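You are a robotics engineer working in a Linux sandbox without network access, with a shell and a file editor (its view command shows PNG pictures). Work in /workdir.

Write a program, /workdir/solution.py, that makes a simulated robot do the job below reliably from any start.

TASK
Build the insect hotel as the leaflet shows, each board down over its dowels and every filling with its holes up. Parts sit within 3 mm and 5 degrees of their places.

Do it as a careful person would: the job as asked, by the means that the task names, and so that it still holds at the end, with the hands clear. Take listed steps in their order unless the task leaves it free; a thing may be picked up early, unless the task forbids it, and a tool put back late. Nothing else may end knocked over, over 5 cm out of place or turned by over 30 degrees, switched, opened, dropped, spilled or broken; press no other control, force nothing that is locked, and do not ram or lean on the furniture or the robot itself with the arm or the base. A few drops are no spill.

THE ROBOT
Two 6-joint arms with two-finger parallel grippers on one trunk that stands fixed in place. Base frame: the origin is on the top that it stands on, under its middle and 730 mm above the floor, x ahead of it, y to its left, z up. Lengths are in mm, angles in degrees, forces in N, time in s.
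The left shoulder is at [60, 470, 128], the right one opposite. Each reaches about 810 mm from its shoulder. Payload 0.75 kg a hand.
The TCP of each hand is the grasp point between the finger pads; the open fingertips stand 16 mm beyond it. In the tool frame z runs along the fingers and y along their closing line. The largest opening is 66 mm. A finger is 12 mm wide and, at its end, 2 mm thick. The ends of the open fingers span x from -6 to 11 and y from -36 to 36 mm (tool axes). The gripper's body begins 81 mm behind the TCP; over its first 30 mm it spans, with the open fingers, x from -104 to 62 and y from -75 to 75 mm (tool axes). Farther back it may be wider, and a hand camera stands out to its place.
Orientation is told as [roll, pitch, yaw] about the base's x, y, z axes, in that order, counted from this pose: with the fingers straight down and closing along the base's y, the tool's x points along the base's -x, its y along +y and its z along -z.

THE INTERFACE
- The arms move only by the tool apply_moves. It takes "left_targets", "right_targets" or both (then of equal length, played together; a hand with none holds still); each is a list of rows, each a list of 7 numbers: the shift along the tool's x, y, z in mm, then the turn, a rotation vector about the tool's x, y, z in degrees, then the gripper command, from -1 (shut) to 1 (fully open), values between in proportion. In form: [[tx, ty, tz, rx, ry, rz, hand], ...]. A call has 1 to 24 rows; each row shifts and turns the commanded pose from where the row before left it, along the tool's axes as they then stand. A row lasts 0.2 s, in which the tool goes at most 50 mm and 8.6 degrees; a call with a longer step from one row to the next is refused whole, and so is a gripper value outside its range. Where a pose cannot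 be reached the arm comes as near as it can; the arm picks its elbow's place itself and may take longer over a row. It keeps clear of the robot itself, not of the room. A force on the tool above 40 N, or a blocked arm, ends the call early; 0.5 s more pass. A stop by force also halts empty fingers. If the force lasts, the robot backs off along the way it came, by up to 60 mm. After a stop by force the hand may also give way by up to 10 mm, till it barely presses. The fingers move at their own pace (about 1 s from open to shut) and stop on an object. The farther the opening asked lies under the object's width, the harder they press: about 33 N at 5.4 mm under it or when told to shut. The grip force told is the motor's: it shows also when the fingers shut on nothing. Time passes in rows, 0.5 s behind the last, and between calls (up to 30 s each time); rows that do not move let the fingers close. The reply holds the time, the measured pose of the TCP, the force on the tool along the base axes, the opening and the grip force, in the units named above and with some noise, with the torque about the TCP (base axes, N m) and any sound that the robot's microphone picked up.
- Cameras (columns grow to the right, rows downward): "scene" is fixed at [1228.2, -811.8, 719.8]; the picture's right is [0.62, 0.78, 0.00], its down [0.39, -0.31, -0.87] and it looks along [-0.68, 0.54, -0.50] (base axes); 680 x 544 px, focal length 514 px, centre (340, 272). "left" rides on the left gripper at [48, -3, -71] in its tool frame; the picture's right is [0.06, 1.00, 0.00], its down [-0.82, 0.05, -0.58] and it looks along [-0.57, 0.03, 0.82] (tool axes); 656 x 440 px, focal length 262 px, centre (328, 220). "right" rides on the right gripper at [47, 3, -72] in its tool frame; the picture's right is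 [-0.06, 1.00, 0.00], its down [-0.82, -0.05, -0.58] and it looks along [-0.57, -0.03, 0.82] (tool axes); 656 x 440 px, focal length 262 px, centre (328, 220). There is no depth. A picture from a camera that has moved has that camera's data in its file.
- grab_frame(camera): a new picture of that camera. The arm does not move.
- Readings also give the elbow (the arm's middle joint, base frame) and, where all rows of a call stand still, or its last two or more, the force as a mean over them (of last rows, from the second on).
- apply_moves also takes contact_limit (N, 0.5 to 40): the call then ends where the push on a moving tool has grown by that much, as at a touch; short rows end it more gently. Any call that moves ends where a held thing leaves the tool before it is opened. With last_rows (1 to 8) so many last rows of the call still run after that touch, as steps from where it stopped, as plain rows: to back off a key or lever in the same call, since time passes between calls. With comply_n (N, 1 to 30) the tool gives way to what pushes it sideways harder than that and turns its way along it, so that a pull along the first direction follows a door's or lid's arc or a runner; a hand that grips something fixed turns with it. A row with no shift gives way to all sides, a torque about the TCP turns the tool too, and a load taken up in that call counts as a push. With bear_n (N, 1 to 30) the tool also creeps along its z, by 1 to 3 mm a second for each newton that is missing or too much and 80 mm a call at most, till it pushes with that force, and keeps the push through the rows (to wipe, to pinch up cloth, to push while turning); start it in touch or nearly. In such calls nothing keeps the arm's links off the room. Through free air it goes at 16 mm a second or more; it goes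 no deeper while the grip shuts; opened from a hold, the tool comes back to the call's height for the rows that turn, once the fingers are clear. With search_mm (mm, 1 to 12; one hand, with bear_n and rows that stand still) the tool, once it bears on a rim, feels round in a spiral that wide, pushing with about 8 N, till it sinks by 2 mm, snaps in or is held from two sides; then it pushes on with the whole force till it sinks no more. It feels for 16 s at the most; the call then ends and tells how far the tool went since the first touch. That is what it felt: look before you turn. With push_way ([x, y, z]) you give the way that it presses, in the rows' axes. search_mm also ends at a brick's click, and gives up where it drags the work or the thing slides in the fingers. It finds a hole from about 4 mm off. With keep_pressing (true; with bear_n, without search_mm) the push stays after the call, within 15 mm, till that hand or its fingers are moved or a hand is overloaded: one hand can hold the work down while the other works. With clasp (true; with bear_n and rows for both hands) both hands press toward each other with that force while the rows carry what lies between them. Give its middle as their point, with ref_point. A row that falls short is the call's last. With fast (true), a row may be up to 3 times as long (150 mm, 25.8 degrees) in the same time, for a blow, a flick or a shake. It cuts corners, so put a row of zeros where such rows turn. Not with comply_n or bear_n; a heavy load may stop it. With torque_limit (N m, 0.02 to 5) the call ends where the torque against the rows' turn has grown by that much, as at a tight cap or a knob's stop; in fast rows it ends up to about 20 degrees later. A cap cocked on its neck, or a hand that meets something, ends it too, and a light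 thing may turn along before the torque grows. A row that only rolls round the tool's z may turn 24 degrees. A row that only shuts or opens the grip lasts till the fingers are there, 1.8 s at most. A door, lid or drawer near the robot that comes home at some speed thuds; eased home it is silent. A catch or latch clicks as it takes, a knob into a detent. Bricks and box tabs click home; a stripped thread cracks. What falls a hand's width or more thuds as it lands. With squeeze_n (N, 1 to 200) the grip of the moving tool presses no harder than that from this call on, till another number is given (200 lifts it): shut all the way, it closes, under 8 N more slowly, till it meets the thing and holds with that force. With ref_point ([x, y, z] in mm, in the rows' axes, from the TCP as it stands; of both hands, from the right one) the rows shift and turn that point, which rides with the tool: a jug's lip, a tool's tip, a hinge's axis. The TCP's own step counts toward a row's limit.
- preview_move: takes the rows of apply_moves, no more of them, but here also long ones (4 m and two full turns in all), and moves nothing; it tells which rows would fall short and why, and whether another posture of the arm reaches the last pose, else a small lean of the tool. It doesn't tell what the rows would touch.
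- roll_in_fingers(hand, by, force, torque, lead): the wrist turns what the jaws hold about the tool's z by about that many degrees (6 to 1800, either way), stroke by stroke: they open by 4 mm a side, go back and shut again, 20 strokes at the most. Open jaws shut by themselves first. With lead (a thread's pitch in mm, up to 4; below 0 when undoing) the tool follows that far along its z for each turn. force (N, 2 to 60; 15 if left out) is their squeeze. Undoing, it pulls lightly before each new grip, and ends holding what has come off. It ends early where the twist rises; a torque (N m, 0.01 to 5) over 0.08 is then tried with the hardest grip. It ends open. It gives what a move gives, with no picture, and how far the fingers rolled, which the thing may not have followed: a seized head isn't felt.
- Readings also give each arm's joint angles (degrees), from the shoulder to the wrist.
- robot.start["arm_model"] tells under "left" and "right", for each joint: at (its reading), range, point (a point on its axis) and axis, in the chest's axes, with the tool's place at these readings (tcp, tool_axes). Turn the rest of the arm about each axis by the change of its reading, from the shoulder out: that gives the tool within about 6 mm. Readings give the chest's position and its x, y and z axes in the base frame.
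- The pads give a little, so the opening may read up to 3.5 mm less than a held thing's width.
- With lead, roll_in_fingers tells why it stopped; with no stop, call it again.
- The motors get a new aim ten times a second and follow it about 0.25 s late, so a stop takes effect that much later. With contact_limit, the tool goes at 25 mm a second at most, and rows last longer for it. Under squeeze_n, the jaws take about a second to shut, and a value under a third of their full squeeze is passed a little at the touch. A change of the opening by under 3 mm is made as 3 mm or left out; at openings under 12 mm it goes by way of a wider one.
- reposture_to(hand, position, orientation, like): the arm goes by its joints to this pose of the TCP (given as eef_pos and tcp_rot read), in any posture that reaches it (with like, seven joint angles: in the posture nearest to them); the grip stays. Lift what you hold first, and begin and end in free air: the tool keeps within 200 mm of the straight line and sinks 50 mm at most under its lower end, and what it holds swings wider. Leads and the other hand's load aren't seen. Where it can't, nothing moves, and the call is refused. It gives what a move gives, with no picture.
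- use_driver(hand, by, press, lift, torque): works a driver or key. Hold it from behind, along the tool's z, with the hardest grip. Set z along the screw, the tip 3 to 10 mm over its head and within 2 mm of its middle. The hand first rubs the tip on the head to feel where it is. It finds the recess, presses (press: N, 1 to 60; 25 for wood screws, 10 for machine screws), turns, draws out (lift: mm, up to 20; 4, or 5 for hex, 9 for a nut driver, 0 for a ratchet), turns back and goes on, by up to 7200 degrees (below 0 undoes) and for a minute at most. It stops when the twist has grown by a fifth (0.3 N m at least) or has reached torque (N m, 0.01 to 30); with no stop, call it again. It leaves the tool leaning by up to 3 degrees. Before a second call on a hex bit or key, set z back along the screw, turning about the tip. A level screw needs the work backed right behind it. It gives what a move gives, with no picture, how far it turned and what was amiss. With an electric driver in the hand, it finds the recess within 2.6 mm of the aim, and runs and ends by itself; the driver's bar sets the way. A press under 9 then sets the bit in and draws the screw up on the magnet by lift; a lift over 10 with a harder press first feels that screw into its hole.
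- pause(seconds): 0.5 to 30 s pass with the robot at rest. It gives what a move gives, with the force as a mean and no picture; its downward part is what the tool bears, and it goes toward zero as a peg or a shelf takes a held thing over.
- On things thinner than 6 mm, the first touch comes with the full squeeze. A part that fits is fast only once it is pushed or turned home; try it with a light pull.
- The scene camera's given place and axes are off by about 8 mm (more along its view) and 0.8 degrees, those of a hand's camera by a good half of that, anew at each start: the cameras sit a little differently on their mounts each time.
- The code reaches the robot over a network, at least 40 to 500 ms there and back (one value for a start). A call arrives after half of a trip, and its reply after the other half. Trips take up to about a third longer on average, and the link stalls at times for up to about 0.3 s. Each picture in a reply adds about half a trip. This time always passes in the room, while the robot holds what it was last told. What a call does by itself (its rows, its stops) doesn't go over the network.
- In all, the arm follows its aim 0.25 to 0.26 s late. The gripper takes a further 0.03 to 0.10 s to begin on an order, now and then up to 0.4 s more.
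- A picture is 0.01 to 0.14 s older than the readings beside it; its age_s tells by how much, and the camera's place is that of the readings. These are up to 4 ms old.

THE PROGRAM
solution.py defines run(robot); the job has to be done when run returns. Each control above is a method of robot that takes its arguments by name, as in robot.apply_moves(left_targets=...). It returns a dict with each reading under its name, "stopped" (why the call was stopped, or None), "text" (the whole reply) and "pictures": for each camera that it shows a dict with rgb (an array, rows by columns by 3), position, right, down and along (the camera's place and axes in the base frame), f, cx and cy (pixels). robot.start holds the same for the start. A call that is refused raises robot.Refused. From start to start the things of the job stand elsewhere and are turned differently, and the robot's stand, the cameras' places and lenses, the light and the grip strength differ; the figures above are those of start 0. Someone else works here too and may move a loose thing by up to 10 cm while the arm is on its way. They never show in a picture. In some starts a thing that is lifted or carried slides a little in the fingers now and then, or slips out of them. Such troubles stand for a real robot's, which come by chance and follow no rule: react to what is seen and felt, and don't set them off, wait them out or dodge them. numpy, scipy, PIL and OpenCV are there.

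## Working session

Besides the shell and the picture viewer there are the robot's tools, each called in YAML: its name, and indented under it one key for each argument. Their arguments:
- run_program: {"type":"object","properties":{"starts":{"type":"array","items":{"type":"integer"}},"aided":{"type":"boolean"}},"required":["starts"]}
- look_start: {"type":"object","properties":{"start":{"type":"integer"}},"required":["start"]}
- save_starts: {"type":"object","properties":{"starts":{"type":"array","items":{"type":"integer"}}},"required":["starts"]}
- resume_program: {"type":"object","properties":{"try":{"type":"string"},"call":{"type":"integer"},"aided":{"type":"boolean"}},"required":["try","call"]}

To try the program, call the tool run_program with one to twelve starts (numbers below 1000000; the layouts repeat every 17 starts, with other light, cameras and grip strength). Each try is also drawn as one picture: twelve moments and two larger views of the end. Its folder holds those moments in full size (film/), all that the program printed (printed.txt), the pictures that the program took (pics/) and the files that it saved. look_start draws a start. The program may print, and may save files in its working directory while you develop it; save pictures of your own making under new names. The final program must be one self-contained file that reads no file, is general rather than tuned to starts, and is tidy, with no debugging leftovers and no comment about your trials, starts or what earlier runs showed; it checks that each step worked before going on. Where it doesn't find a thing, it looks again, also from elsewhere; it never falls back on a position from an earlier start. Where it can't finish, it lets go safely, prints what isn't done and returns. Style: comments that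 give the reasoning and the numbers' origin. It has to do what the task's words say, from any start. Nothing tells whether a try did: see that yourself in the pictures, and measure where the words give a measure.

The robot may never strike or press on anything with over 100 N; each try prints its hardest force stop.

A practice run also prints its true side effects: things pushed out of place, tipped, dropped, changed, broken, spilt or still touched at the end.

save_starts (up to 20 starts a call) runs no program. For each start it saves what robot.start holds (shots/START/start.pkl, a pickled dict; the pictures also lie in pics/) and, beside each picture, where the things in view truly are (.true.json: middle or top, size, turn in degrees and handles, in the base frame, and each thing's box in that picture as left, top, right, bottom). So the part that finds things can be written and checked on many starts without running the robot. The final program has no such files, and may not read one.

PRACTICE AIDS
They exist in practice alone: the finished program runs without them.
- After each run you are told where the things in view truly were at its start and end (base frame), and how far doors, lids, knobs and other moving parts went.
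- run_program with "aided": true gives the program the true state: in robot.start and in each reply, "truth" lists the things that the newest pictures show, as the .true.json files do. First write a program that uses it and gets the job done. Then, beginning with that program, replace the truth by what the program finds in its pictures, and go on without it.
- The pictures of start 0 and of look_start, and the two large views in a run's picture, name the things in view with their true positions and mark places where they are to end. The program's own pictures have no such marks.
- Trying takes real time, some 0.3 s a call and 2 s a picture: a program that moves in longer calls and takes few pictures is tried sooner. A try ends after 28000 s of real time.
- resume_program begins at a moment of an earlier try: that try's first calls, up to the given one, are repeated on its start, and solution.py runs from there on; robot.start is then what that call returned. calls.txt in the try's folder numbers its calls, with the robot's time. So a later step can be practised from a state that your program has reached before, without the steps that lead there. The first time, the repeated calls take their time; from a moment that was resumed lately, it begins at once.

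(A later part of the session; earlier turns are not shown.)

```bash
cd /workdir; sed -n 1,400p src/60_job.py
```

```text
# ---------------------------------------------------------------------------------------------
# The job
# ---------------------------------------------------------------------------------------------

class Job:
    def __init__(self, robot):
        self.robot = robot
        self.left, self.right = Arm(robot, 'left'), Arm(robot, 'right')
        self.arm = self.right       # the arm at work; the other one is parked
        self.hotel = self.leaflet = None
        self.mats, self.loose = [], []
        self.places = []            # of the two mats, and where the hotel stood at first
        self.bench = None           # the corners of what is known to be bench top
        self.built = []             # the parts that are in place, posed in the hotel's frame
        self.todo = list(range(len(GOALS)))
        self.lost = None            # where a part was last before it went missing
        self.leaflet_home = None    # set while the leaflet is pushed aside
        self.failures = 0           # of the step at hand

    def scene(self, *without):
        things = [self.hotel, self.leaflet, POST, *self.mats, *self.loose]
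        return [thing for thing in things if thing and thing not in without]

    def middle(self):
        return place(self.hotel.T, MIDDLE)

    # --- Getting to know the bench ---

    def high(self, arm, heading, radius=400):
        """A pose above everything on the bench, with the upper arm upright."""
        return tool(SHOULDER[arm.side] * [1, 1, 0] + rot('Z', heading) @ (radius, 0, 315), heading, -4)

    def park(self, arm):
        T = self.high(arm, 15 if arm is self.left else -15, 330)
        if norm(arm.T[:3, 3] - T[:3, 3]) > 50:
            arm.travel(T, self.scene(), rest=0)

    def use(self, arm):
        self.park(self.left if arm is self.right else self.right)
        self.arm = arm

    def sight(self, arm, shot, guess=None):
        """The hotel as one picture shows it, in the form that calibrate takes."""
        view = arm.view(*shot)
        if guess is None:
            fit = find_base(view, (450, 0))
        else:
            fit = refit(self.hotel, [view], self.scene(), (8, 8, 8, 2, 2, 2))
        return (arm, shot[1], inv(view.T) @ fit.T, fit.info) if fit.share > 0.5 and fit.count > 100 else None

    def prepare(self):
        """Finds the back board, learns from it how arms and cameras truly stand, and maps the bench."""
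        arms, shots, sightings = [self.right, self.left], [], []
        for arm in arms:
            arm.rise(max(1, 330 - arm.T[2, 3]))
            for aside in (0, -14, 14, -28, 28):
                arm.travel(self.high(arm, arm.heading((450, 0)) + aside), [POST])
                shots.append((arm, arm.snap()))
                arm.fingers = fit_fingers(shots[-1][1][0], MOUNT[arm.side], arm.opening)
                arm.mount = inv(arm.fingers.T)
                arm.balance = colour_cast(arm.view(*shots[-1][1]), (450, 0))
                sighting = self.sight(*shots[-1])
                if sighting:
                    sightings.append(sighting)
                    break
            else:
                raise Trouble('the back board is not to be seen')
            self.park(arm)
        self.hotel = Thing(BARE, calibrate(arms, sightings, arm.pose_at(sighting[1]) @ arm.mount @ sighting[2]), 'hotel')
        picture = self.robot.grab_frame(camera='scene')['pictures']['scene']
        room = View(picture, camera_pose(picture))
        room.balance = colour_cast(room, self.middle())
        views = [arm.view(*shot) for arm, shot in shots]
        T, score = find_leaflet(views + [room], pose(self.middle() - 170 * X), 300, 90)
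        self.leaflet = Thing(LEAFLET, T, 'leaflet')
        for arm in arms[::-1]:
            # Views that differ in distance, direction and wrist angles tell the joints' offsets apart.
            for distance, swing, tilt, spin in ((330, 40, 10, 0), (200, 50, 25, 0), (170, 0, 35, 25), (200, -50, 25, 0),
                                                (330, -40, 10, 0), (300, 0, 40, -25)):
                T = arm.vantage(self.middle(), distance, self.scene() + self.clutter(), swing, tilt, spin)
                if T is not None:
                    arm.travel(T, self.scene() + self.clutter())
                    shots.append((arm, arm.snap()))
                    sightings += filter(None, [self.sight(*shots[-1], self.hotel.T)])
            # In the mean of the pictures the fingers stand out against an even ground.
            pictures = [shot[0] for owner, shot in shots if owner is arm]
            mean = dict(pictures[0], rgb=np.mean([picture['rgb'] for picture in pictures], 0))
            arm.fingers = fit_fingers(mean, MOUNT[arm.side], arm.opening)
            self.hotel.T = calibrate(arms, sightings, self.hotel.T)
            if arm is self.left:
                self.park(arm)
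        views = [arm.view(*shot) for arm, shot in shots]
        self.places = spot_mats(views + [room], self.middle())
        self.leaflet.T = find_leaflet(views, self.leaflet.T, *((60, 6) if score > 12 else (300, 90)))[0]
        return True

    def clutter(self):
        """Stands in for parts that have not been found yet: none is higher than this slab."""
        return [Thing(Shape([prism(rectangle(2000, 2000), 0, 70, 'bench', step=2000)]), flat(0, 0, 0))]

    def missing(self, kinds):
        counts = Counter(GOALS[n][0] for n in self.todo if GOALS[n][0] in kinds)
        return counts - Counter(part.kind for part in self.loose)

    def search(self, centre, kinds, mat=None):
        """Looks over the bench round a place, from ever more sides, till no part of these kinds is missing."""
        arm, views = min(self.left, self.right, key=lambda arm: norm(centre - SHOULDER[arm.side])), []
        self.use(arm)
        looks = [(-60, 110, -15), (-60, -110, 15), (70, -100, -30), (70, 100, 30), (-130, 0, 0), (140, 0, 0),
                 (0, 190, 40), (0, -190, -40), (-20, 30, 70), (-20, -30, -70)]
        for count, (beyond, aside, swing) in enumerate(looks, 1):
            target = centre * [1, 1, 0] + rot('Z', arm.heading(centre)) @ (beyond, aside, 30)
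            T = arm.vantage(target, 330 if count < 9 else 250, self.scene() + self.clutter(), swing)
            if T is not None:
                arm.travel(T, self.scene() + self.clutter())
                views.append(arm.look())
            if count < 4 or count % 2 or not views:
                continue
            if mat is not None and (found := find_mat(views, centre, mat)):
                self.mats.append(found)
                mat, centre = None, found.T[:3, 3]
            # More pictures may tell better, so all parts there are read anew.
            near = [part for part in self.loose if part.kind in kinds and norm(part.T[:3, 3] - centre) < 260]
            self.loose = [part for part in self.loose if part not in near]
            stances = [stance for stance in STANCES if stance.upright or stance.kind not in BOARDS or count > 6]
            for part in survey(views, self.missing(kinds), self.scene(), centre, 270, stances) + near:
                if self.missing(kinds)[part.kind] and all(overlap(part, other) < 4 for other in self.loose):
                    reading = Reading(part.kind, part.T, views, self.scene())
                    if reading.count < 25 or reading.share > 0.5:
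                        self.loose.append(part)
            if not self.missing(kinds):
                break

    def explore(self):
        """Finds the parts on their mats."""
        self.mats, self.places[2:] = [], [self.middle()]
        self.search(self.places[0], BOARDS, RACK)
        self.search(self.places[1], SIZES.keys() - BOARDS.keys(), TRAY)
        self.measure_bench()
        return True

    def measure_bench(self):
        """The two mats lie along the bench, which reaches at least as far as things and arms stand on it."""
        points = np.concatenate([place(thing.T, thing.shape.solids[0].points)[:, :2] for thing in self.scene()]
                                + [circle(100, 12, shoulder[:2]) for shoulder in SHOULDER.values()])
        axes = rot('Z', bearing(self.places[1] - self.places[0]))[:2, :2]
        self.bench = np.array(list(itertools.product(*np.sort(points @ axes, 0)[[0, -1]].T))) @ axes.T

    def find(self, kind):
        """Searches for a missing part: where the parts stood, at the hotel, then all round."""
        ring = [centre + np.r_[way, 0] for centre in self.places[:2] for way in circle(220, 4)]
        mats = self.places[:2] if kind in BOARDS else self.places[1::-1]
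        for centre in mats + [self.middle()] + ring:
            self.search(centre, SIZES)
            if any(part.kind == kind for part in self.loose):
                return
        raise Trouble(f'no {kind} is to be found')

    def locate(self, thing):
        """Finds the hotel or the leaflet anew."""
        centre = place(thing.T, thing.shape.solids[0].centre)
        for arm, distance, swing in itertools.product((self.arm, self.left, self.right), (300, 420), (0, 35, -35)):
            T = arm.vantage(centre, distance + 100 * (thing is self.leaflet), self.scene() + self.clutter(), swing)
            if T is None or self.arm.held:
                continue
            self.use(arm)
            arm.gap = WIDE
            arm.travel(T, self.scene() + self.clutter())
            if thing is self.leaflet:
                T, score = find_leaflet([arm.look()], thing.T, 130, 21)
                found = score > 12
            else:
                fit = hunt(thing, arm.look(), self.scene())
                T, found = fit.T, fit.share > 0.5 and fit.count > 40
            if found:
                thing.T = T
                return
        raise Trouble(f'the {thing.kind} is not to be found')

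    # --- Taking and putting down ---

    def review(self, arm, thing, neighbours):
        """Measures a thing, and if asked those next to it, from where the hand is now."""
        view = arm.look()
        if thing is self.leaflet:
            thing.T = find_leaflet([view], thing.T, 100, 6)[0]
            return
        lean = 0.7 if thing.kind not in SIZES or thing.kind in BOARDS else 2.5
        fit = refit(thing, [view], self.scene(), (4, 4, 3, lean, lean, 3), 2, 0.4 * (thing in self.loose))
        mistaken = any(overlap(Thing(thing.shape, fit.T), other) > 4.5 for other in self.loose if other is not thing)
        if fit.count < 20:
            return
        if fit.share < 0.45 or mistaken:
            if thing in self.loose:
                self.loose.remove(thing)
                self.lost = thing.T[:3, 3]
            raise Trouble(f'the {thing.kind} is not where it was')
        thing.T = fit.T
        if thing in self.loose:
            T = righted(Reading(thing.kind, fit.T, [view], self.scene(thing)), [view], self.scene(thing)).thing.T
            if T[:3, 2] @ fit.T[:3, 2] < 0.5:
                thing.T = T
                raise Trouble(f'the {thing.kind} has its holes elsewhere')
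        for other in self.loose if neighbours else ():
            if other is not thing and norm(other.T[:3, 3] - thing.T[:3, 3]) < 110:
                fit = Fit(other, [view], self.scene(), (4, 4, 3, 1, 1, 2))
                if fit.share > 0.6 and fit.count > 30:
                    other.T = fit.T

    def seize(self, arm, thing, grip, width):
        """Shuts the fingers on a thing, with the tool at this pose in the thing's frame."""
        self.use(arm)
        arm.gap = open_for(width)
        top = max(place(thing.T, solid.points)[:, 2].max() for solid in thing.shape.solids)
        over = min(top - place(thing.T @ grip, TIP)[2], 35) + 8
        for far in (True, False):
            T = arm.above(thing.T @ grip, over + 12 + 18 * far)
            # The camera looks ahead of the fingers, so for a wider view the hand draws back along them.
            options = [nudged(T, np.r_[-40 * Z, 0, 0, 0]), arm.above(T, 35)] * far + [T]
            arm.travel(next((T for T in options if arm.reaches(T, 4) and arm.clearance(arm.joints_for(T), self.scene()) > 10), T),
                       self.scene())
            self.review(arm, thing, far)
            T = thing.T @ grip
            if not arm.reaches(T, 6) or arm.clearance(arm.joints_for(T), self.scene()) < -2.5:
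                raise Trouble(f'the {thing.kind} needs another grip')
        arm.settle(arm.above(T, over), 1.2, 3)
        arm.slide(T, 8, tie=0.5)
        arm.settle(T, 1.5, 2)
        # Reeds in a card sleeve are not to be crushed.
        arm.grip(0, squeeze_n=18 if thing.kind == 'reeds' else 200)
        if not max(width - 4.5, 1.5) < arm.opening < width + 3:
            raise Trouble(f'the fingers missed the {thing.kind}')

    def take(self, arm, part, g, k):
        grips = GRIPS[part.kind]
        self.seize(arm, part, grips.T[g] @ SKEWED[k], grips.width[g])
        # The fingers centre and square the part; only the misses in their own plane remain.
        miss = offset(part.T @ grips.T[g] @ SKEWED[k], arm.T) * [1, 0, 1, 0, 1, 0]
        self.loose.remove(part)
        arm.held = Thing(IN_HAND[part.kind], inv(nudged(grips.T[g], miss)), part.kind)
        arm.rise(90)

    def watch(self, arm, spread):
        """Measures how the held part lies in the fingers; gives the picture, the part as it shows, and how well."""
        view, held = arm.look(), arm.held
        # It can slide and swing between the pads, but hardly move across them.
        normal, fits = abs(held.T[1, :3]), []
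        for swing in (0, 10, -10, 20, -20, 32, -32):
            part = Thing(held.shape, arm.T @ twisted(held.T, np.r_[0, 0, 0, swing * Y], TIP - 7 * Z), held.kind)
            fit = refit(part, [view], self.scene(), spread * np.r_[3 - 2 * normal, 1 + 3 * normal], 3 / spread, 0.4)
            fits.append((fit.worth - 4 * bool(swing), fit))
            if fits[0][1].share > (0.8 if spread == 1 else 0.6):
                break
        fit = max(fits, key=lambda f: f[0])[1]
        part.T, held.T = fit.T, inv(arm.T) @ fit.T
        return view, part, fit.share > 0.4 or fit.count < 25

    def let_go(self, arm):
        arm.relax()
        arm.grip(min(WIDE, arm.opening + 10))
        arm.held = None

    def spots(self, arm, part):
        """Some free and level places within easy reach, at which a part can be put down."""
        things = [thing for thing in self.scene(part) if thing.kind != 'mat']
        floor, need = Floor(SHOULDER[arm.side], self.bench, things, -5), SIZES[part.kind].max() / 2 + 14
        points = np.pad(floor.plan.xy, ((0, 0), (0, 0), (0, 1)), constant_values=MAT / 2)
        on_mat = np.zeros(floor.room.shape, np.uint8)
        for mat in self.mats:
            floor.paint(on_mat, place(mat.T, mat.shape.foot))
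        level = np.maximum(floor.distance(on_mat), floor.distance(1 - on_mat)) > need
        points[..., 2] = MAT * on_mat
        worth = np.minimum(floor.room, need + 60) - 0.2 * abs(norm(points - SHOULDER[arm.side] * [1, 1, 0], axis=2) - 440)
        # Pine shows better against a mat than against the bench.
        worth += 50 * on_mat
        worth[~level | (floor.room < need + 10)] = -np.inf
        found = []
        while len(found) < 4 and np.isfinite(worth.max()):
            found.append(points[np.unravel_index(worth.argmax(), worth.shape)])
            worth[norm(points - found[-1], axis=2) < 90] = -np.inf
        return found

    def set_down(self, arm, T):
        """Puts the held part down on the bench at this pose."""
        arm.travel(arm.above(T @ inv(arm.held.T), 70), self.scene())
        self.watch(arm, 1)
        arm.slide(shifted(T, 17 * Z) @ inv(arm.held.T))
        arm.settle(shifted(T, 15 * Z) @ inv(arm.held.T), 1.5, 2)
        arm.sink(32)
        part = Thing(SHAPES[arm.held.kind], shifted(T, [0, 0, (arm.T @ arm.held.T)[2, 3] - T[2, 3]]), arm.held.kind)
        self.let_go(arm)
        self.loose.append(part)
        arm.rise(70)

    # --- Building ---

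    def entry(self, kind, goal):
        """The small shift at which a part passes its neighbours with the most room, and how high they are."""
        edges = SHAPES[kind].edges[:, 0]
        rim = place(goal, np.r_[edges[edges[:, 2] < 1], SHAPES[kind].foot]) + 40 * Z
        near = [part for part in self.built if depth_in([part], rim).max() > -7]
        shifts = np.pad(Plan((0, 0), 4, 0.25).xy.reshape(-1, 1, 2), ((0, 0), (0, 0), (0, 1)))
        crowding = 0.03 * norm(shifts[:, 0], axis=1)
        for part in near:
            crowding += np.exp(depth_in([part], (rim + shifts).reshape(-1, 3)).reshape(len(shifts), -1).max(1) / 1.2)
        return shifts[crowding.argmin(), 0], max([SIZES[part.kind][2] for part in near], default=0)

    def track(self, view, hiding, anew=True):
        """Places the hotel by a picture in which these things may hide some of it.

        While the arm keeps its posture, the hotel can only slide; that helps where little of it shows.
        """
        things = self.scene() + hiding
        fit = refit(self.hotel, [view], things, (2, 2, 1.5, 0.4, 0.4, 0.7) if anew else (1.5, 1.5, 0.12, 0.06, 0.06, 0.6))
        if fit.share < 0.6:
            other = hunt(self.hotel, view, things)
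            if other.share * min(other.count, fit.count) > (fit.share + 0.08) * fit.count:
                fit = other
        if fit.share < 0.3:
            raise Trouble('the hotel is not where it was')
        self.hotel.T = fit.T

    def aim(self, arm, touched=False, anew=False):
        """Measures the held part and the hotel in one picture; gives the height of the part's foot over the floor."""
        view, part, seen = self.watch(arm, 1 if touched or anew else 0.2)
        if not seen:
            raise Trouble(f'the {part.kind} does not show in the fingers as it should')
        self.track(view, [part], anew)
        return place(inv(self.hotel.T) @ part.T, part.shape.foot)[:, 2].max() - THICK

    def holding(self, arm, T, shift=0):
        """The tool pose that brings the held part to this pose in the hotel's frame."""
        return self.hotel.T @ shifted(T, shift * np.ones(3)) @ inv(arm.held.T)

    def hover(self, arm, T, touched):
        """Takes the held part to a pose in the hotel's frame and measures anew; tells whether it got about there."""
        arm.slide(self.holding(arm, T))
        self.aim(arm, touched)
        foot = arm.held.shape.foot
        return norm(place(arm.T @ arm.held.T, foot) - place(self.hotel.T @ T, foot), axis=1).max() < 9

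    def peck(self, arm, T, top, bottom):
        """Lowers the held part upright. The arm scatters by about as much as the fit allows, so it may take some tries."""
        for attempt in range(7):
            if not self.hover(arm, shifted(T, (top + 2) * Z), attempt > 0):
                break
            feel = rot('Z', 137.5 * attempt) @ X * 0.15 * max(attempt - 2, 0)
            arm.settle(self.holding(arm, T, top * Z + feel), 0.4, 4)
            if arm.sink(top - bottom, attempt) and self.aim(arm, touched=True) < bottom + 6:
                return True
        return False

    def guide(self, arm, goal):
        """The way to the walls that can guide the held part in, and its pose when it touches them.

        That works best towards the robot, so in a cell that place is kept free till the last.
        """
        kind, shoulder = arm.held.kind, place(inv(self.hotel.T), SHOULDER[arm.side]) * [1, 1, 0]
        if kind == 'log':
            return 1.4 * Y, shifted(goal, 2.5 * Y)
        if kind in BOARDS:
            way = goal[:3, 0] * np.sign(goal[:3, 0] @ shoulder)
            return way, shifted(goal, way)
        cell = 33 * np.sign(goal[:3, 3]) * [1, 1, 0]
        free = [GOALS[n][1][:3, 3] for n in self.todo if GOALS[n][0] == kind and norm(GOALS[n][1][:3, 3] - cell) < 27]
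        spot = min(free, key=lambda spot: norm(spot - shoulder))
        way = np.sign(spot - cell + 0.001 * (shoulder - cell)) * [1, 1, 0]
        return way, shifted(goal, spot - goal[:3, 3] + 0.5 * way)

    def lean_in(self, arm, goal, rim):
        """Starts the held part between walls of this height that leave it about a millimetre to spare.

        It dips in with one corner, is drawn against the walls there and rights itself as it goes down.
        """
        way, start = self.guide(arm, goal)
        foot = place(start, arm.held.shape.foot)
        corner, outward = foot[(foot @ way).argmax()], self.hotel.T[:3, :3] @ way

        def at(height, lean, twist):
            T = twisted(start, np.r_[(rim + height) * Z - 2.5 * way, lean * np.cross(Z, way)], corner)
            return twisted(T, np.r_[0, 0, 0, 0, 0, twist])

        # A little wriggling of the wrist finds the right turn for what is square.
        square = arm.held.kind in ('block', 'brick')
        wriggles = 1.5 * square * np.outer((0, 0, 0, 0, 1, 1, -1, -1, 1, 1, -1, -1, 0), np.eye(6)[5])
        for attempt, twist in enumerate(square * np.array((0, 0, 0.8, -0.8))):
            if not self.hover(arm, at(6, 3.5, twist), attempt > 0):
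                break
            arm.settle(self.holding(arm, at(2, 3.5, twist)), 0.8, 3)
            arm.sink(max((arm.T - self.holding(arm, at(-3.5, 3.5, twist)))[2, 3], 1))
            path = np.array([arm.joints_for(self.holding(arm, at(-3 - 1.2 * k, 3.5 - 0.3 * k, twist)))
                             for k in (0, 0, *range(11))])
            # The hotel would slide at some 1.5 N.
            arm.follow(path - path[0] + arm.q + arm.veer(3.2 * outward) + wriggles, rest=2, tie=0, push=0.3 * outward)
            if self.aim(arm, touched=True) < rim - 8:
                return True
            arm.relax()
        return False
```

```bash
cd /workdir; sed -n 400,800p src/60_job.py
```

```text
        return False

    def start_in(self, arm, goal):
        """Lowers the held part past its neighbours' rims, and a board then over its dowels; tells whether it went."""
        kind, hover = arm.held.kind, arm.above(self.holding(arm, goal, 64 * Z), 22)
        # From a little further back the camera sees much more of the hotel.
        back = shifted(hover, -45 * unit(hover[:3, 0] * [-1, -1, 0]))
        arm.travel(back if arm.reaches(back) else hover, self.scene())
        self.aim(arm, anew=True)
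        end = self.holding(arm, goal, let_go_height(kind) * Z)
        if not arm.reaches(end, 7) or arm.clearance(arm.joints_for(end), [self.hotel], arm.opening + 8) < -1.5:
            raise Trouble(f'the {kind} has slid too far in the fingers')
        arm.slide(arm.above(self.holding(arm, goal, 64 * Z), 14), 20, rest=0)
        aside, rim = self.entry(kind, goal)
        if kind in BETWEEN:
            passed = self.lean_in(arm, goal, rim)
        else:
            passed = not rim or self.peck(arm, shifted(goal, aside), rim + 3, 42)
        return passed and (kind not in BOARDS or self.peck(arm, goal, THICK + 3, 3))

    def insert(self, arm, goal):
        """Puts the held part into the hotel. What won't go in is lifted out and measured afresh."""
        kind = arm.held.kind
        for _ in range(3):
            if self.start_in(arm, goal):
                break
            arm.relax()
            arm.rise(max(95 - (arm.T @ arm.held.T)[2, 3], 1))
        else:
            raise Trouble(f'the {kind} does not go in')
        lift = let_go_height(kind)
        while lift and arm.clearance(arm.joints_for(self.holding(arm, goal, (lift - 2) * Z)), [self.hotel], arm.opening + 10) > 0.5:
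            lift -= 2
        # Bricks and reeds are pushed against their walls, to leave room for the next.
        corner = np.sign(goal[:3, 3] - 33 * np.sign(goal[:3, 3])) * [1, 1, 0] * (kind in ('brick', 'reeds'))
        if corner.any():
            arm.slide(self.holding(arm, goal, (lift + 12) * Z - corner), 6, tie=0)
        way = self.hotel.T[:3, :3] @ corner
        path = arm.line(arm.T, self.holding(arm, goal, (lift - 1.5) * Z), 6)
        arm.follow(path + arm.veer(1.5 * way), rest=2, tie=0, push=0.2 * way)
        self.let_go(arm)
        arm.rise(55)
        arm.gap = WIDE
        self.lost = self.middle()
        if not self.check(arm, Thing(SHAPES[kind], goal, kind), 0.5):
            raise Trouble(f'the {kind} is not in its place')

    def look_into(self, arm, point, distance, hiding, angle=55):
        """Two views of a point of the hotel, from either side so that heights tell; they are posed in its frame."""
        views = []
        for swing in (angle, -angle):
            others = [Thing(part.shape, self.hotel.T @ part.T) for part in hiding]
            T = arm.vantage(place(self.hotel.T, point), distance, self.scene() + others, swing, 18)
            if T is not None:
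                arm.travel(T, self.scene() + others)
                views.append(arm.look())
                self.track(views[-1], others)
                views[-1].T = inv(self.hotel.T) @ views[-1].T
        return views

    def measure(self, part, views):
        """Fits a part that is in the hotel; gives the fit, how far the part stands proud, and where it does."""
        rest = Thing(hotel_shape([other for other in self.built if other is not part]), np.eye(4))
        fit = refit(Thing(BUILT_IN[part.kind], part.T, part.kind), views, [rest], (1.5, 1.5, 5, 1, 1, 1.5), 2,
                    0.4 * bool(BUILT_IN[part.kind].solids))
        top = place(fit.T, SHAPES[part.kind].foot * 0.6 + SIZES[part.kind][2] * Z)
        proud = top[:, 2] - THICK - SIZES[part.kind][2]
        return fit, proud.max(), place(self.hotel.T, top[proud > proud.max() - 1.5].mean(0))

    def check(self, arm, part, share):
        """Tells whether at least this share of a part shows in its place; if so, sees that it sits and counts it as built."""
        for push in (5, 12, 20, None):
            for distance, angle in ((170, 55), (135, 25)):
                fit, proud, point = self.measure(part, self.look_into(arm, place(part.T, 50 * Z), distance, [part], angle))
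                off = (place(fit.T, 35 * Z) - place(part.T, 35 * Z)) * [1, 1, 0]
                print('RESULT', part.kind, offset(part.T, fit.T), proud, fit.share)
                if fit.share > share + 0.05 and fit.count > 20 and norm(off) < 6:
                    break
            if fit.share < share or fit.count < 20:
                return False
            astray = part.kind == 'log' and abs(off[0]) > 1.8 and push
            if proud < 2 and norm(off) < 6 and not astray:
                break
            if push is None or norm(off) > 6:
                self.loose.append(Thing(part.shape, self.hotel.T @ fit.T, part.kind))
                raise Trouble(f'the {part.kind} does not sit')
            if proud < 2:
                self.centre_log(arm, Thing(part.shape, self.hotel.T @ fit.T), off)
            else:
                self.poke(arm, point + 10 * Z, -10 * Z, push)
        if part.kind not in BOARDS:
            part.T = flat(*place(fit.T, 40 * Z)[:2], bearing(fit.T[:, 0]), THICK)
        self.built.append(part)
        self.todo.pop(0)
        self.hotel.shape, self.lost = hotel_shape(self.built), None
        return True

    def pointing(self, arm, point):
        """A tool pose in which the shut fingertips are at this point and the hand is clear of the hotel."""
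        options = [(swing, tilt) for swing in range(-90, 91, 30) for tilt in range(0, 50, 5)]
        poses = np.array([tool(point, arm.heading(point) + swing, tilt) for swing, tilt in options])
        costs = arm.strain(poses) + arm.strain(shifted(poses, 30 * Z)) + abs(np.array(options)) @ (0.05, 0.2)
        for n in np.flatnonzero(np.isfinite(costs)):
            costs[n] += 20 * max(4 - arm.clearance(arm.joints_for(poses[n]), self.scene(), 0), 0)
        return poses[costs.argmin()]

    def poke(self, arm, point, step, force):
        """Comes down to a point with the shut fingers, and from there pushes by a step and with a force."""
        T, arm.gap = self.pointing(arm, point), 0
        arm.travel(shifted(T, 30 * Z), self.scene())
        arm.slide(shifted(T, 3 * Z), 8)
        arm.settle(T, 1, 2)
        path = arm.line(arm.T, shifted(T, step * [0, 0, 1]), 5) + arm.veer(step)
        arm.follow(path, rest=4, tie=0, push=force * unit(step))
        arm.relax()
        arm.rise(50)
        arm.gap = WIDE

    def centre_log(self, arm, log, off):
        """Pushes the log out of one of the gable's two sharp corners, where alone it can be over 3 mm off."""
        corner = self.hotel.T[:3, :3] @ unit((np.sign(off[0]), -0.41, 0))
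        point = place(log.T, 44 * Z) + 39 * corner
        gap = -depth_in([log], place(self.pointing(arm, point), hand_points(0))).max()
        self.poke(arm, point, -(gap + norm(off)) * corner, 0.3)

    def inspect(self):
        """Looks the finished hotel over and presses down what has come up; tells whether all sits."""
        self.use(self.worker())
        views = self.look_into(self.arm, MIDDLE + 50 * Z, 200, [])
        for part in self.built:
            fit, proud, point = self.measure(part, views)
            print('RESULT', 'final', part.kind, offset(part.T, fit.T), proud, fit.share)
            if fit.share > 0.6 and proud > 2.5:
                self.poke(self.arm, point + 10 * Z, -10 * Z, 12)
                return False
        return True

    # --- Dragging ---

    def drag(self, thing, path, handles):
        """Drags a thing along as much of a path as one grip allows; tells whether that was all of it."""
        holds, widths, costs = map(np.array, zip(*handles))
        costs = costs + self.jitter(len(costs))
        options, best = [], (np.inf,)
        for arm in (self.left, self.right):
            strain = arm.strain(path[:, None] @ holds, -1)
            for h, length in enumerate(np.isfinite(strain).cumprod(0).sum(0)):
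                if length > 1:
                    options.append((costs[h] + strain[:length, h].max() - 30 * length, length, h, arm))
        for cost, length, h, arm in sorted(options, key=lambda option: option[0])[:150]:
            for clear in range(length + 1) if cost < best[0] else ():
                if clear == length or arm.clearance(arm.joints_for(path[clear] @ holds[h]), self.scene(thing), 30) < 10:
                    if clear > 1:
                        best = min(best, (cost + 30 * (length - clear), clear, h, arm), key=lambda option: option[0])
                    break
        if len(best) == 1:
            raise Trouble(f'the {thing.kind} has no handle within reach')
        _, length, h, arm = best
        self.seize(arm, thing, holds[h], widths[h])
        hold, lead, opening = inv(thing.T) @ arm.T, np.zeros(6), arm.opening
        # The arm is soft, so it is led further by what it lags; it bears down a little, so as to lift nothing.
        for first in [*range(1, length, 2), length - 1]:
            poses = [shifted(T, (thing.T - path[0])[2, 3] * Z - Z) @ hold for T in path[first:min(first + 2, length)]]
            arm.follow([arm.joints_for(twisted(T, lead)) for T in poses], tie=0)
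            lag = twist_to(arm.T, poses[-1])
            lead = np.clip(lead + 0.6 * lag * [1, 1, 0, 0, 0, 1], -30, 30)
            # A thing that twists in the fingers changes their opening; it is then taken anew.
            if abs(arm.opening - opening) > 1.2 or norm(lag[:2]) > 25:
                length = 0
                break
        end = arm.T @ inv(hold)
        thing.T = flat(*end[:2, 3], bearing(end[:, 0]), thing.T[2, 3])
        self.let_go(arm)
        arm.rise(70)
        self.locate(thing)
        return length == len(path)

    def route(self, thing, bound, exact=None):
        """The path to the pose that costs least, the way there included; None if it does not pay to move.

        bound gives a least cost for many poses at once, and exact the true cost of one.
        """
        others = self.scene(thing)
        if thing is self.hotel and self.leaflet_home is not None:
            others.append(Thing(LEAFLET, self.leaflet_home))
        outline, centre = (BASE_OUTLINE, MIDDLE) if thing is self.hotel else (np.array(FOOTPRINT), np.array([-95, 0, 0]))
        # Two round dowels carry little torque, so turning is left till there is a wall to hold.
        turning = 14 if self.built else 350
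        poses, costs, before = Floor(place(thing.T, centre), self.bench, others, 45).routes(thing.T, outline, turning)
        ends = np.isfinite(costs)
        here = np.flatnonzero(ends & (before < 0))[0]
        totals = np.full(len(costs), np.inf)
        totals[ends] = costs[ends] + bound(poses[ends])
        best = (costs[here] + exact(poses[here]) if exact else totals[here]) - 120, here
        for _ in range(25):
            end = totals.argmin()
            if totals[end] >= best[0] - 30:
                break
            best = min(best, (costs[end] + exact(poses[end]) if exact else totals[end], end))
            totals[norm(place(poses[end], outline[0].tolist() + [0]) - poses[:, :3] @ np.r_[outline[0], 0, 1], axis=1)
                   + norm(poses[:, :3, 3] - poses[end, :3, 3], axis=1) < 45] = np.inf
        path = [best[1]]
        while before[path[-1]] >= 0:
            path.append(before[path[-1]])
        if len(path) == 1:
            return None
        # The grid's steps are smoothed by a running mean.
        steps = np.c_[poses[path[::-1], :2] @ np.r_[centre, 1], np.unwrap(bearing(poses[path[::-1], :, 0].T), period=360)]
        steps[1:-1] = (steps[:-2] + steps[1:-1] + steps[2:]) / 3
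        return np.array([flat(*step, thing.T[2, 3]) @ pose(-centre) for step in steps])

    def hotel_route(self, arm):
        """Where to drag the hotel so that this arm can put in as many as may be of the next parts."""
        numbers = [n for n in self.todo if (n < len(WALLS)) == (self.todo[0] < len(WALLS))]
        shoulder = SHOULDER[arm.side] * [1, 1, 0]

        def total(costs):
            stuck = np.maximum.accumulate(np.isinf(costs))
            return np.where(stuck, 250, 4 * costs).sum(0) + 5000 * stuck[0]

        def farther(poses):
            """A drag ends up to 12 mm short."""
            poses = poses.copy()
            poses[..., :3, 3] += 12 * unit(poses[..., :3, 3] - shoulder)
            return poses

        def bound(poses):
            # Only the distance from the shoulder and the turn against that direction matter.
            away = poses[:, :3, 3] - shoulder
            polar = np.c_[norm(away, axis=1) / 8, wrap(bearing(poses[:, :, 0].T) - bearing(away.T)) / 7.5].round()
            _, first, index = np.unique(polar, axis=0, return_index=True, return_inverse=True)
            costs = []
            for n in numbers:
                kind, goal = GOALS[n]
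                fit = fitting_grips(n)
                strain = put_strain(arm, kind, farther(poses[first])[:, None] @ goal @ GRIPS[kind].T[fit])
                costs.append((strain + GRIPS[kind].cost[fit]).min(1))
            return total(np.array(costs))[index.ravel()]

        def exact(T):
            T, things = farther(T), self.scene(self.hotel)
            return total(np.array([(put_costs(arm, n, T, things) + GRIPS[GOALS[n][0]].cost).min() for n in numbers]))

        return self.route(self.hotel, bound, exact)

    def bring_hotel(self):
        path = self.hotel_route(self.worker())
        return path is None or self.drag(self.hotel, path, hotel_handles(self.built))

    def leaflet_route(self):
        """Where to push the leaflet if it stands in the way of the left upper arm, which lies low when it reaches far."""
        shoulder = SHOULDER['left'][:2]
        ways = unit([point[:2] - shoulder for point in [self.places[2]] + [part.T[:3, 3] for part in self.loose]])
        arm = np.concatenate([shoulder + reach * ways for reach in range(100, 341, 40)])
        edge = np.array([np.r_[y * Y + 300 * LEAN, 1] for y in range(-210, 211, 35)])

        def room(poses):
            return KDTree(arm).query(np.swapaxes(poses[..., :2, :] @ edge.T, -1, -2))[0].min(-1)

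        if room(self.leaflet.T) < 60:
            return self.route(self.leaflet, lambda poses: 30 * np.maximum(95 - room(poses), 0))
        return None

    def clear_leaflet(self):
        path = self.leaflet_route()
        if path is not None:
            self.leaflet_home = self.leaflet.T if self.leaflet_home is None else self.leaflet_home
            self.drag(self.leaflet, path, leaflet_handles())
        return path is None

    def return_leaflet(self):
        def astray(poses):
            corners = np.c_[FOOTPRINT, np.zeros(4), np.ones(4)].T
            return norm((poses - self.leaflet_home)[..., :2, :] @ corners, axis=-2).max(-1)

        if self.leaflet_home is None or astray(self.leaflet.T) < 28:
            self.leaflet_home = None
            return True
        path = self.route(self.leaflet, lambda poses: 30 * astray(poses))
        if path is None:
            raise Trouble('the way back is barred for the leaflet')
        self.drag(self.leaflet, path, leaflet_handles())
        return False

    # --- The steps ---

    def jitter(self, count):
        """After a failure the costs are shaken, so that the next try goes another way."""
        return np.random.default_rng(self.failures).uniform(0, 8 * self.failures, count)

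    def worker(self):
        """The boards stand on the robot's right, the fillings on its left."""
        return self.right if len(self.built) < len(WALLS) else self.left

    def next_move(self, arm):
        n = self.todo[0]
        kind, goal = GOALS[n]
        at_goal = put_costs(arm, n, self.hotel.T, self.scene(self.hotel))
        at_goal += self.jitter(len(at_goal))
        parts = [part for part in self.loose if part.kind == kind]
        # One that is stuck in the hotel has to come out before another goes in.
        stuck = [part for part in parts if depth_in([self.hotel], [part.T[:3, 3] * [1, 1, 0] + 6 * Z])[0] > 0]
        moves = [Planner(arm, part, self.hotel.T @ goal, at_goal, self.spots(arm, part), self.scene(part)).first_move()
                 for part in stuck or parts]
        return min(filter(None, moves), key=lambda move: move.cost, default=None)

    def advance(self):
        """Makes one move towards the next goal; tells whether its part is built in."""
        kind, arm = GOALS[self.todo[0]][0], self.worker()
        if kind not in BOARDS:
            # Of like fillings the farthest comes first.
            like = [n for n in self.todo if GOALS[n][0] == kind]
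            self.todo[:len(like)] = sorted(like, key=lambda n: -norm((self.hotel.T @ GOALS[n][1])[:3, 3] - SHOULDER[arm.side]))
        if self.lost is not None and norm((self.lost - self.middle())[:2]) < 150:
            # What has slipped out of the fingers over the hotel may have fallen into its place.
            self.use(arm)
            if self.check(arm, Thing(SHAPES[kind], GOALS[self.todo[0]][1], kind), 0.62):
                return True
        if self.lost is not None:
            self.search(self.lost, SIZES)
            self.lost = None
        if not any(part.kind == kind for part in self.loose):
            self.find(kind)
        move = self.next_move(arm)
        if not move:
            self.bring_hotel()
            move = self.next_move(arm)
        if not move:
            raise Trouble(f'the {kind} cannot be brought to its place')
        self.take(arm, move.part, move.grip, move.skew)
        if move.last:
            self.insert(arm, inv(self.hotel.T) @ move.T)
        else:
            self.set_down(arm, move.T)
        return move.last

    def lay_aside(self, arm):
        """Puts the held part down at a free spot, upright if that can be done."""
        rests = [flat(*spot[:2], yaw, spot[2]) @ rest for spot in self.spots(arm, arm.held) for stance in STANCES
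                 if stance.kind == arm.held.kind for rest in stance.rests for yaw in range(0, 360, 15)]
        holds = np.reshape(rests, (-1, 4, 4)) @ inv(arm.held.T)
        costs = arm.strain(holds, -3) + 100 * (1 - np.reshape(rests, (-1, 4, 4))[:, 2, 2])
        for n in np.argsort(costs)[:np.isfinite(costs).sum()]:
            if arm.clearance(arm.joints_for(holds[n]), self.scene()) > 5:
                return self.set_down(arm, rests[n])
        raise Trouble('there is nowhere to put the part down')

    def recover(self):
        """Gets the hand free and empty, and looks where the hotel is."""
        arm = self.arm
        if arm.held and arm.opening < abs(arm.held.T[1, :3]) @ SIZES[arm.held.kind] / 2:
            arm.held, self.lost = None, arm.T[:3, 3]
        if not arm.held and arm.gap == 0:
            self.let_go(arm)
        arm.rise(max(190 - arm.T[2, 3], 1))
        if arm.held:
            self.lay_aside(arm)
        arm.gap = WIDE
        if self.places:
            self.locate(self.hotel)

    def persist(self, step):
        """Repeats a step till it tells that it is done; after trouble, from a clean state."""
        self.failures, trouble = 0, None
        for _ in range(14):
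            try:
                if trouble:
                    self.recover()
                trouble = None
                if step():
                    return
            except (Trouble, ValueError) as error:      # the latter where a fit has nothing to go by
                print('TROUBLE', len(self.built), error)
                self.failures, trouble = self.failures + 1, error
        raise trouble or Trouble('the step does not come to an end')

    def build(self):
        if self.bench is None:
            self.persist(self.prepare)
            self.persist(self.explore)
        while len(self.built) < len(GOALS):
            if len(self.built) == len(WALLS):
                self.persist(self.clear_leaflet)
            if len(self.built) in (0, 1, len(WALLS)):
                self.persist(self.bring_hotel)
            self.persist(self.advance)
        self.persist(self.inspect)

    def finish(self):
        """Frees the hands, puts the leaflet back and parks the arms; gives what could not be done."""
        faults = []
        steps = [self.recover] * bool(self.arm.held or self.arm.gap == 0) + [lambda: self.persist(self.return_leaflet)]
        for step in steps + [lambda: self.park(self.left), lambda: self.park(self.right)]:
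            try:
                step()
            except Trouble as error:
                faults.append(error)
        return faults
```

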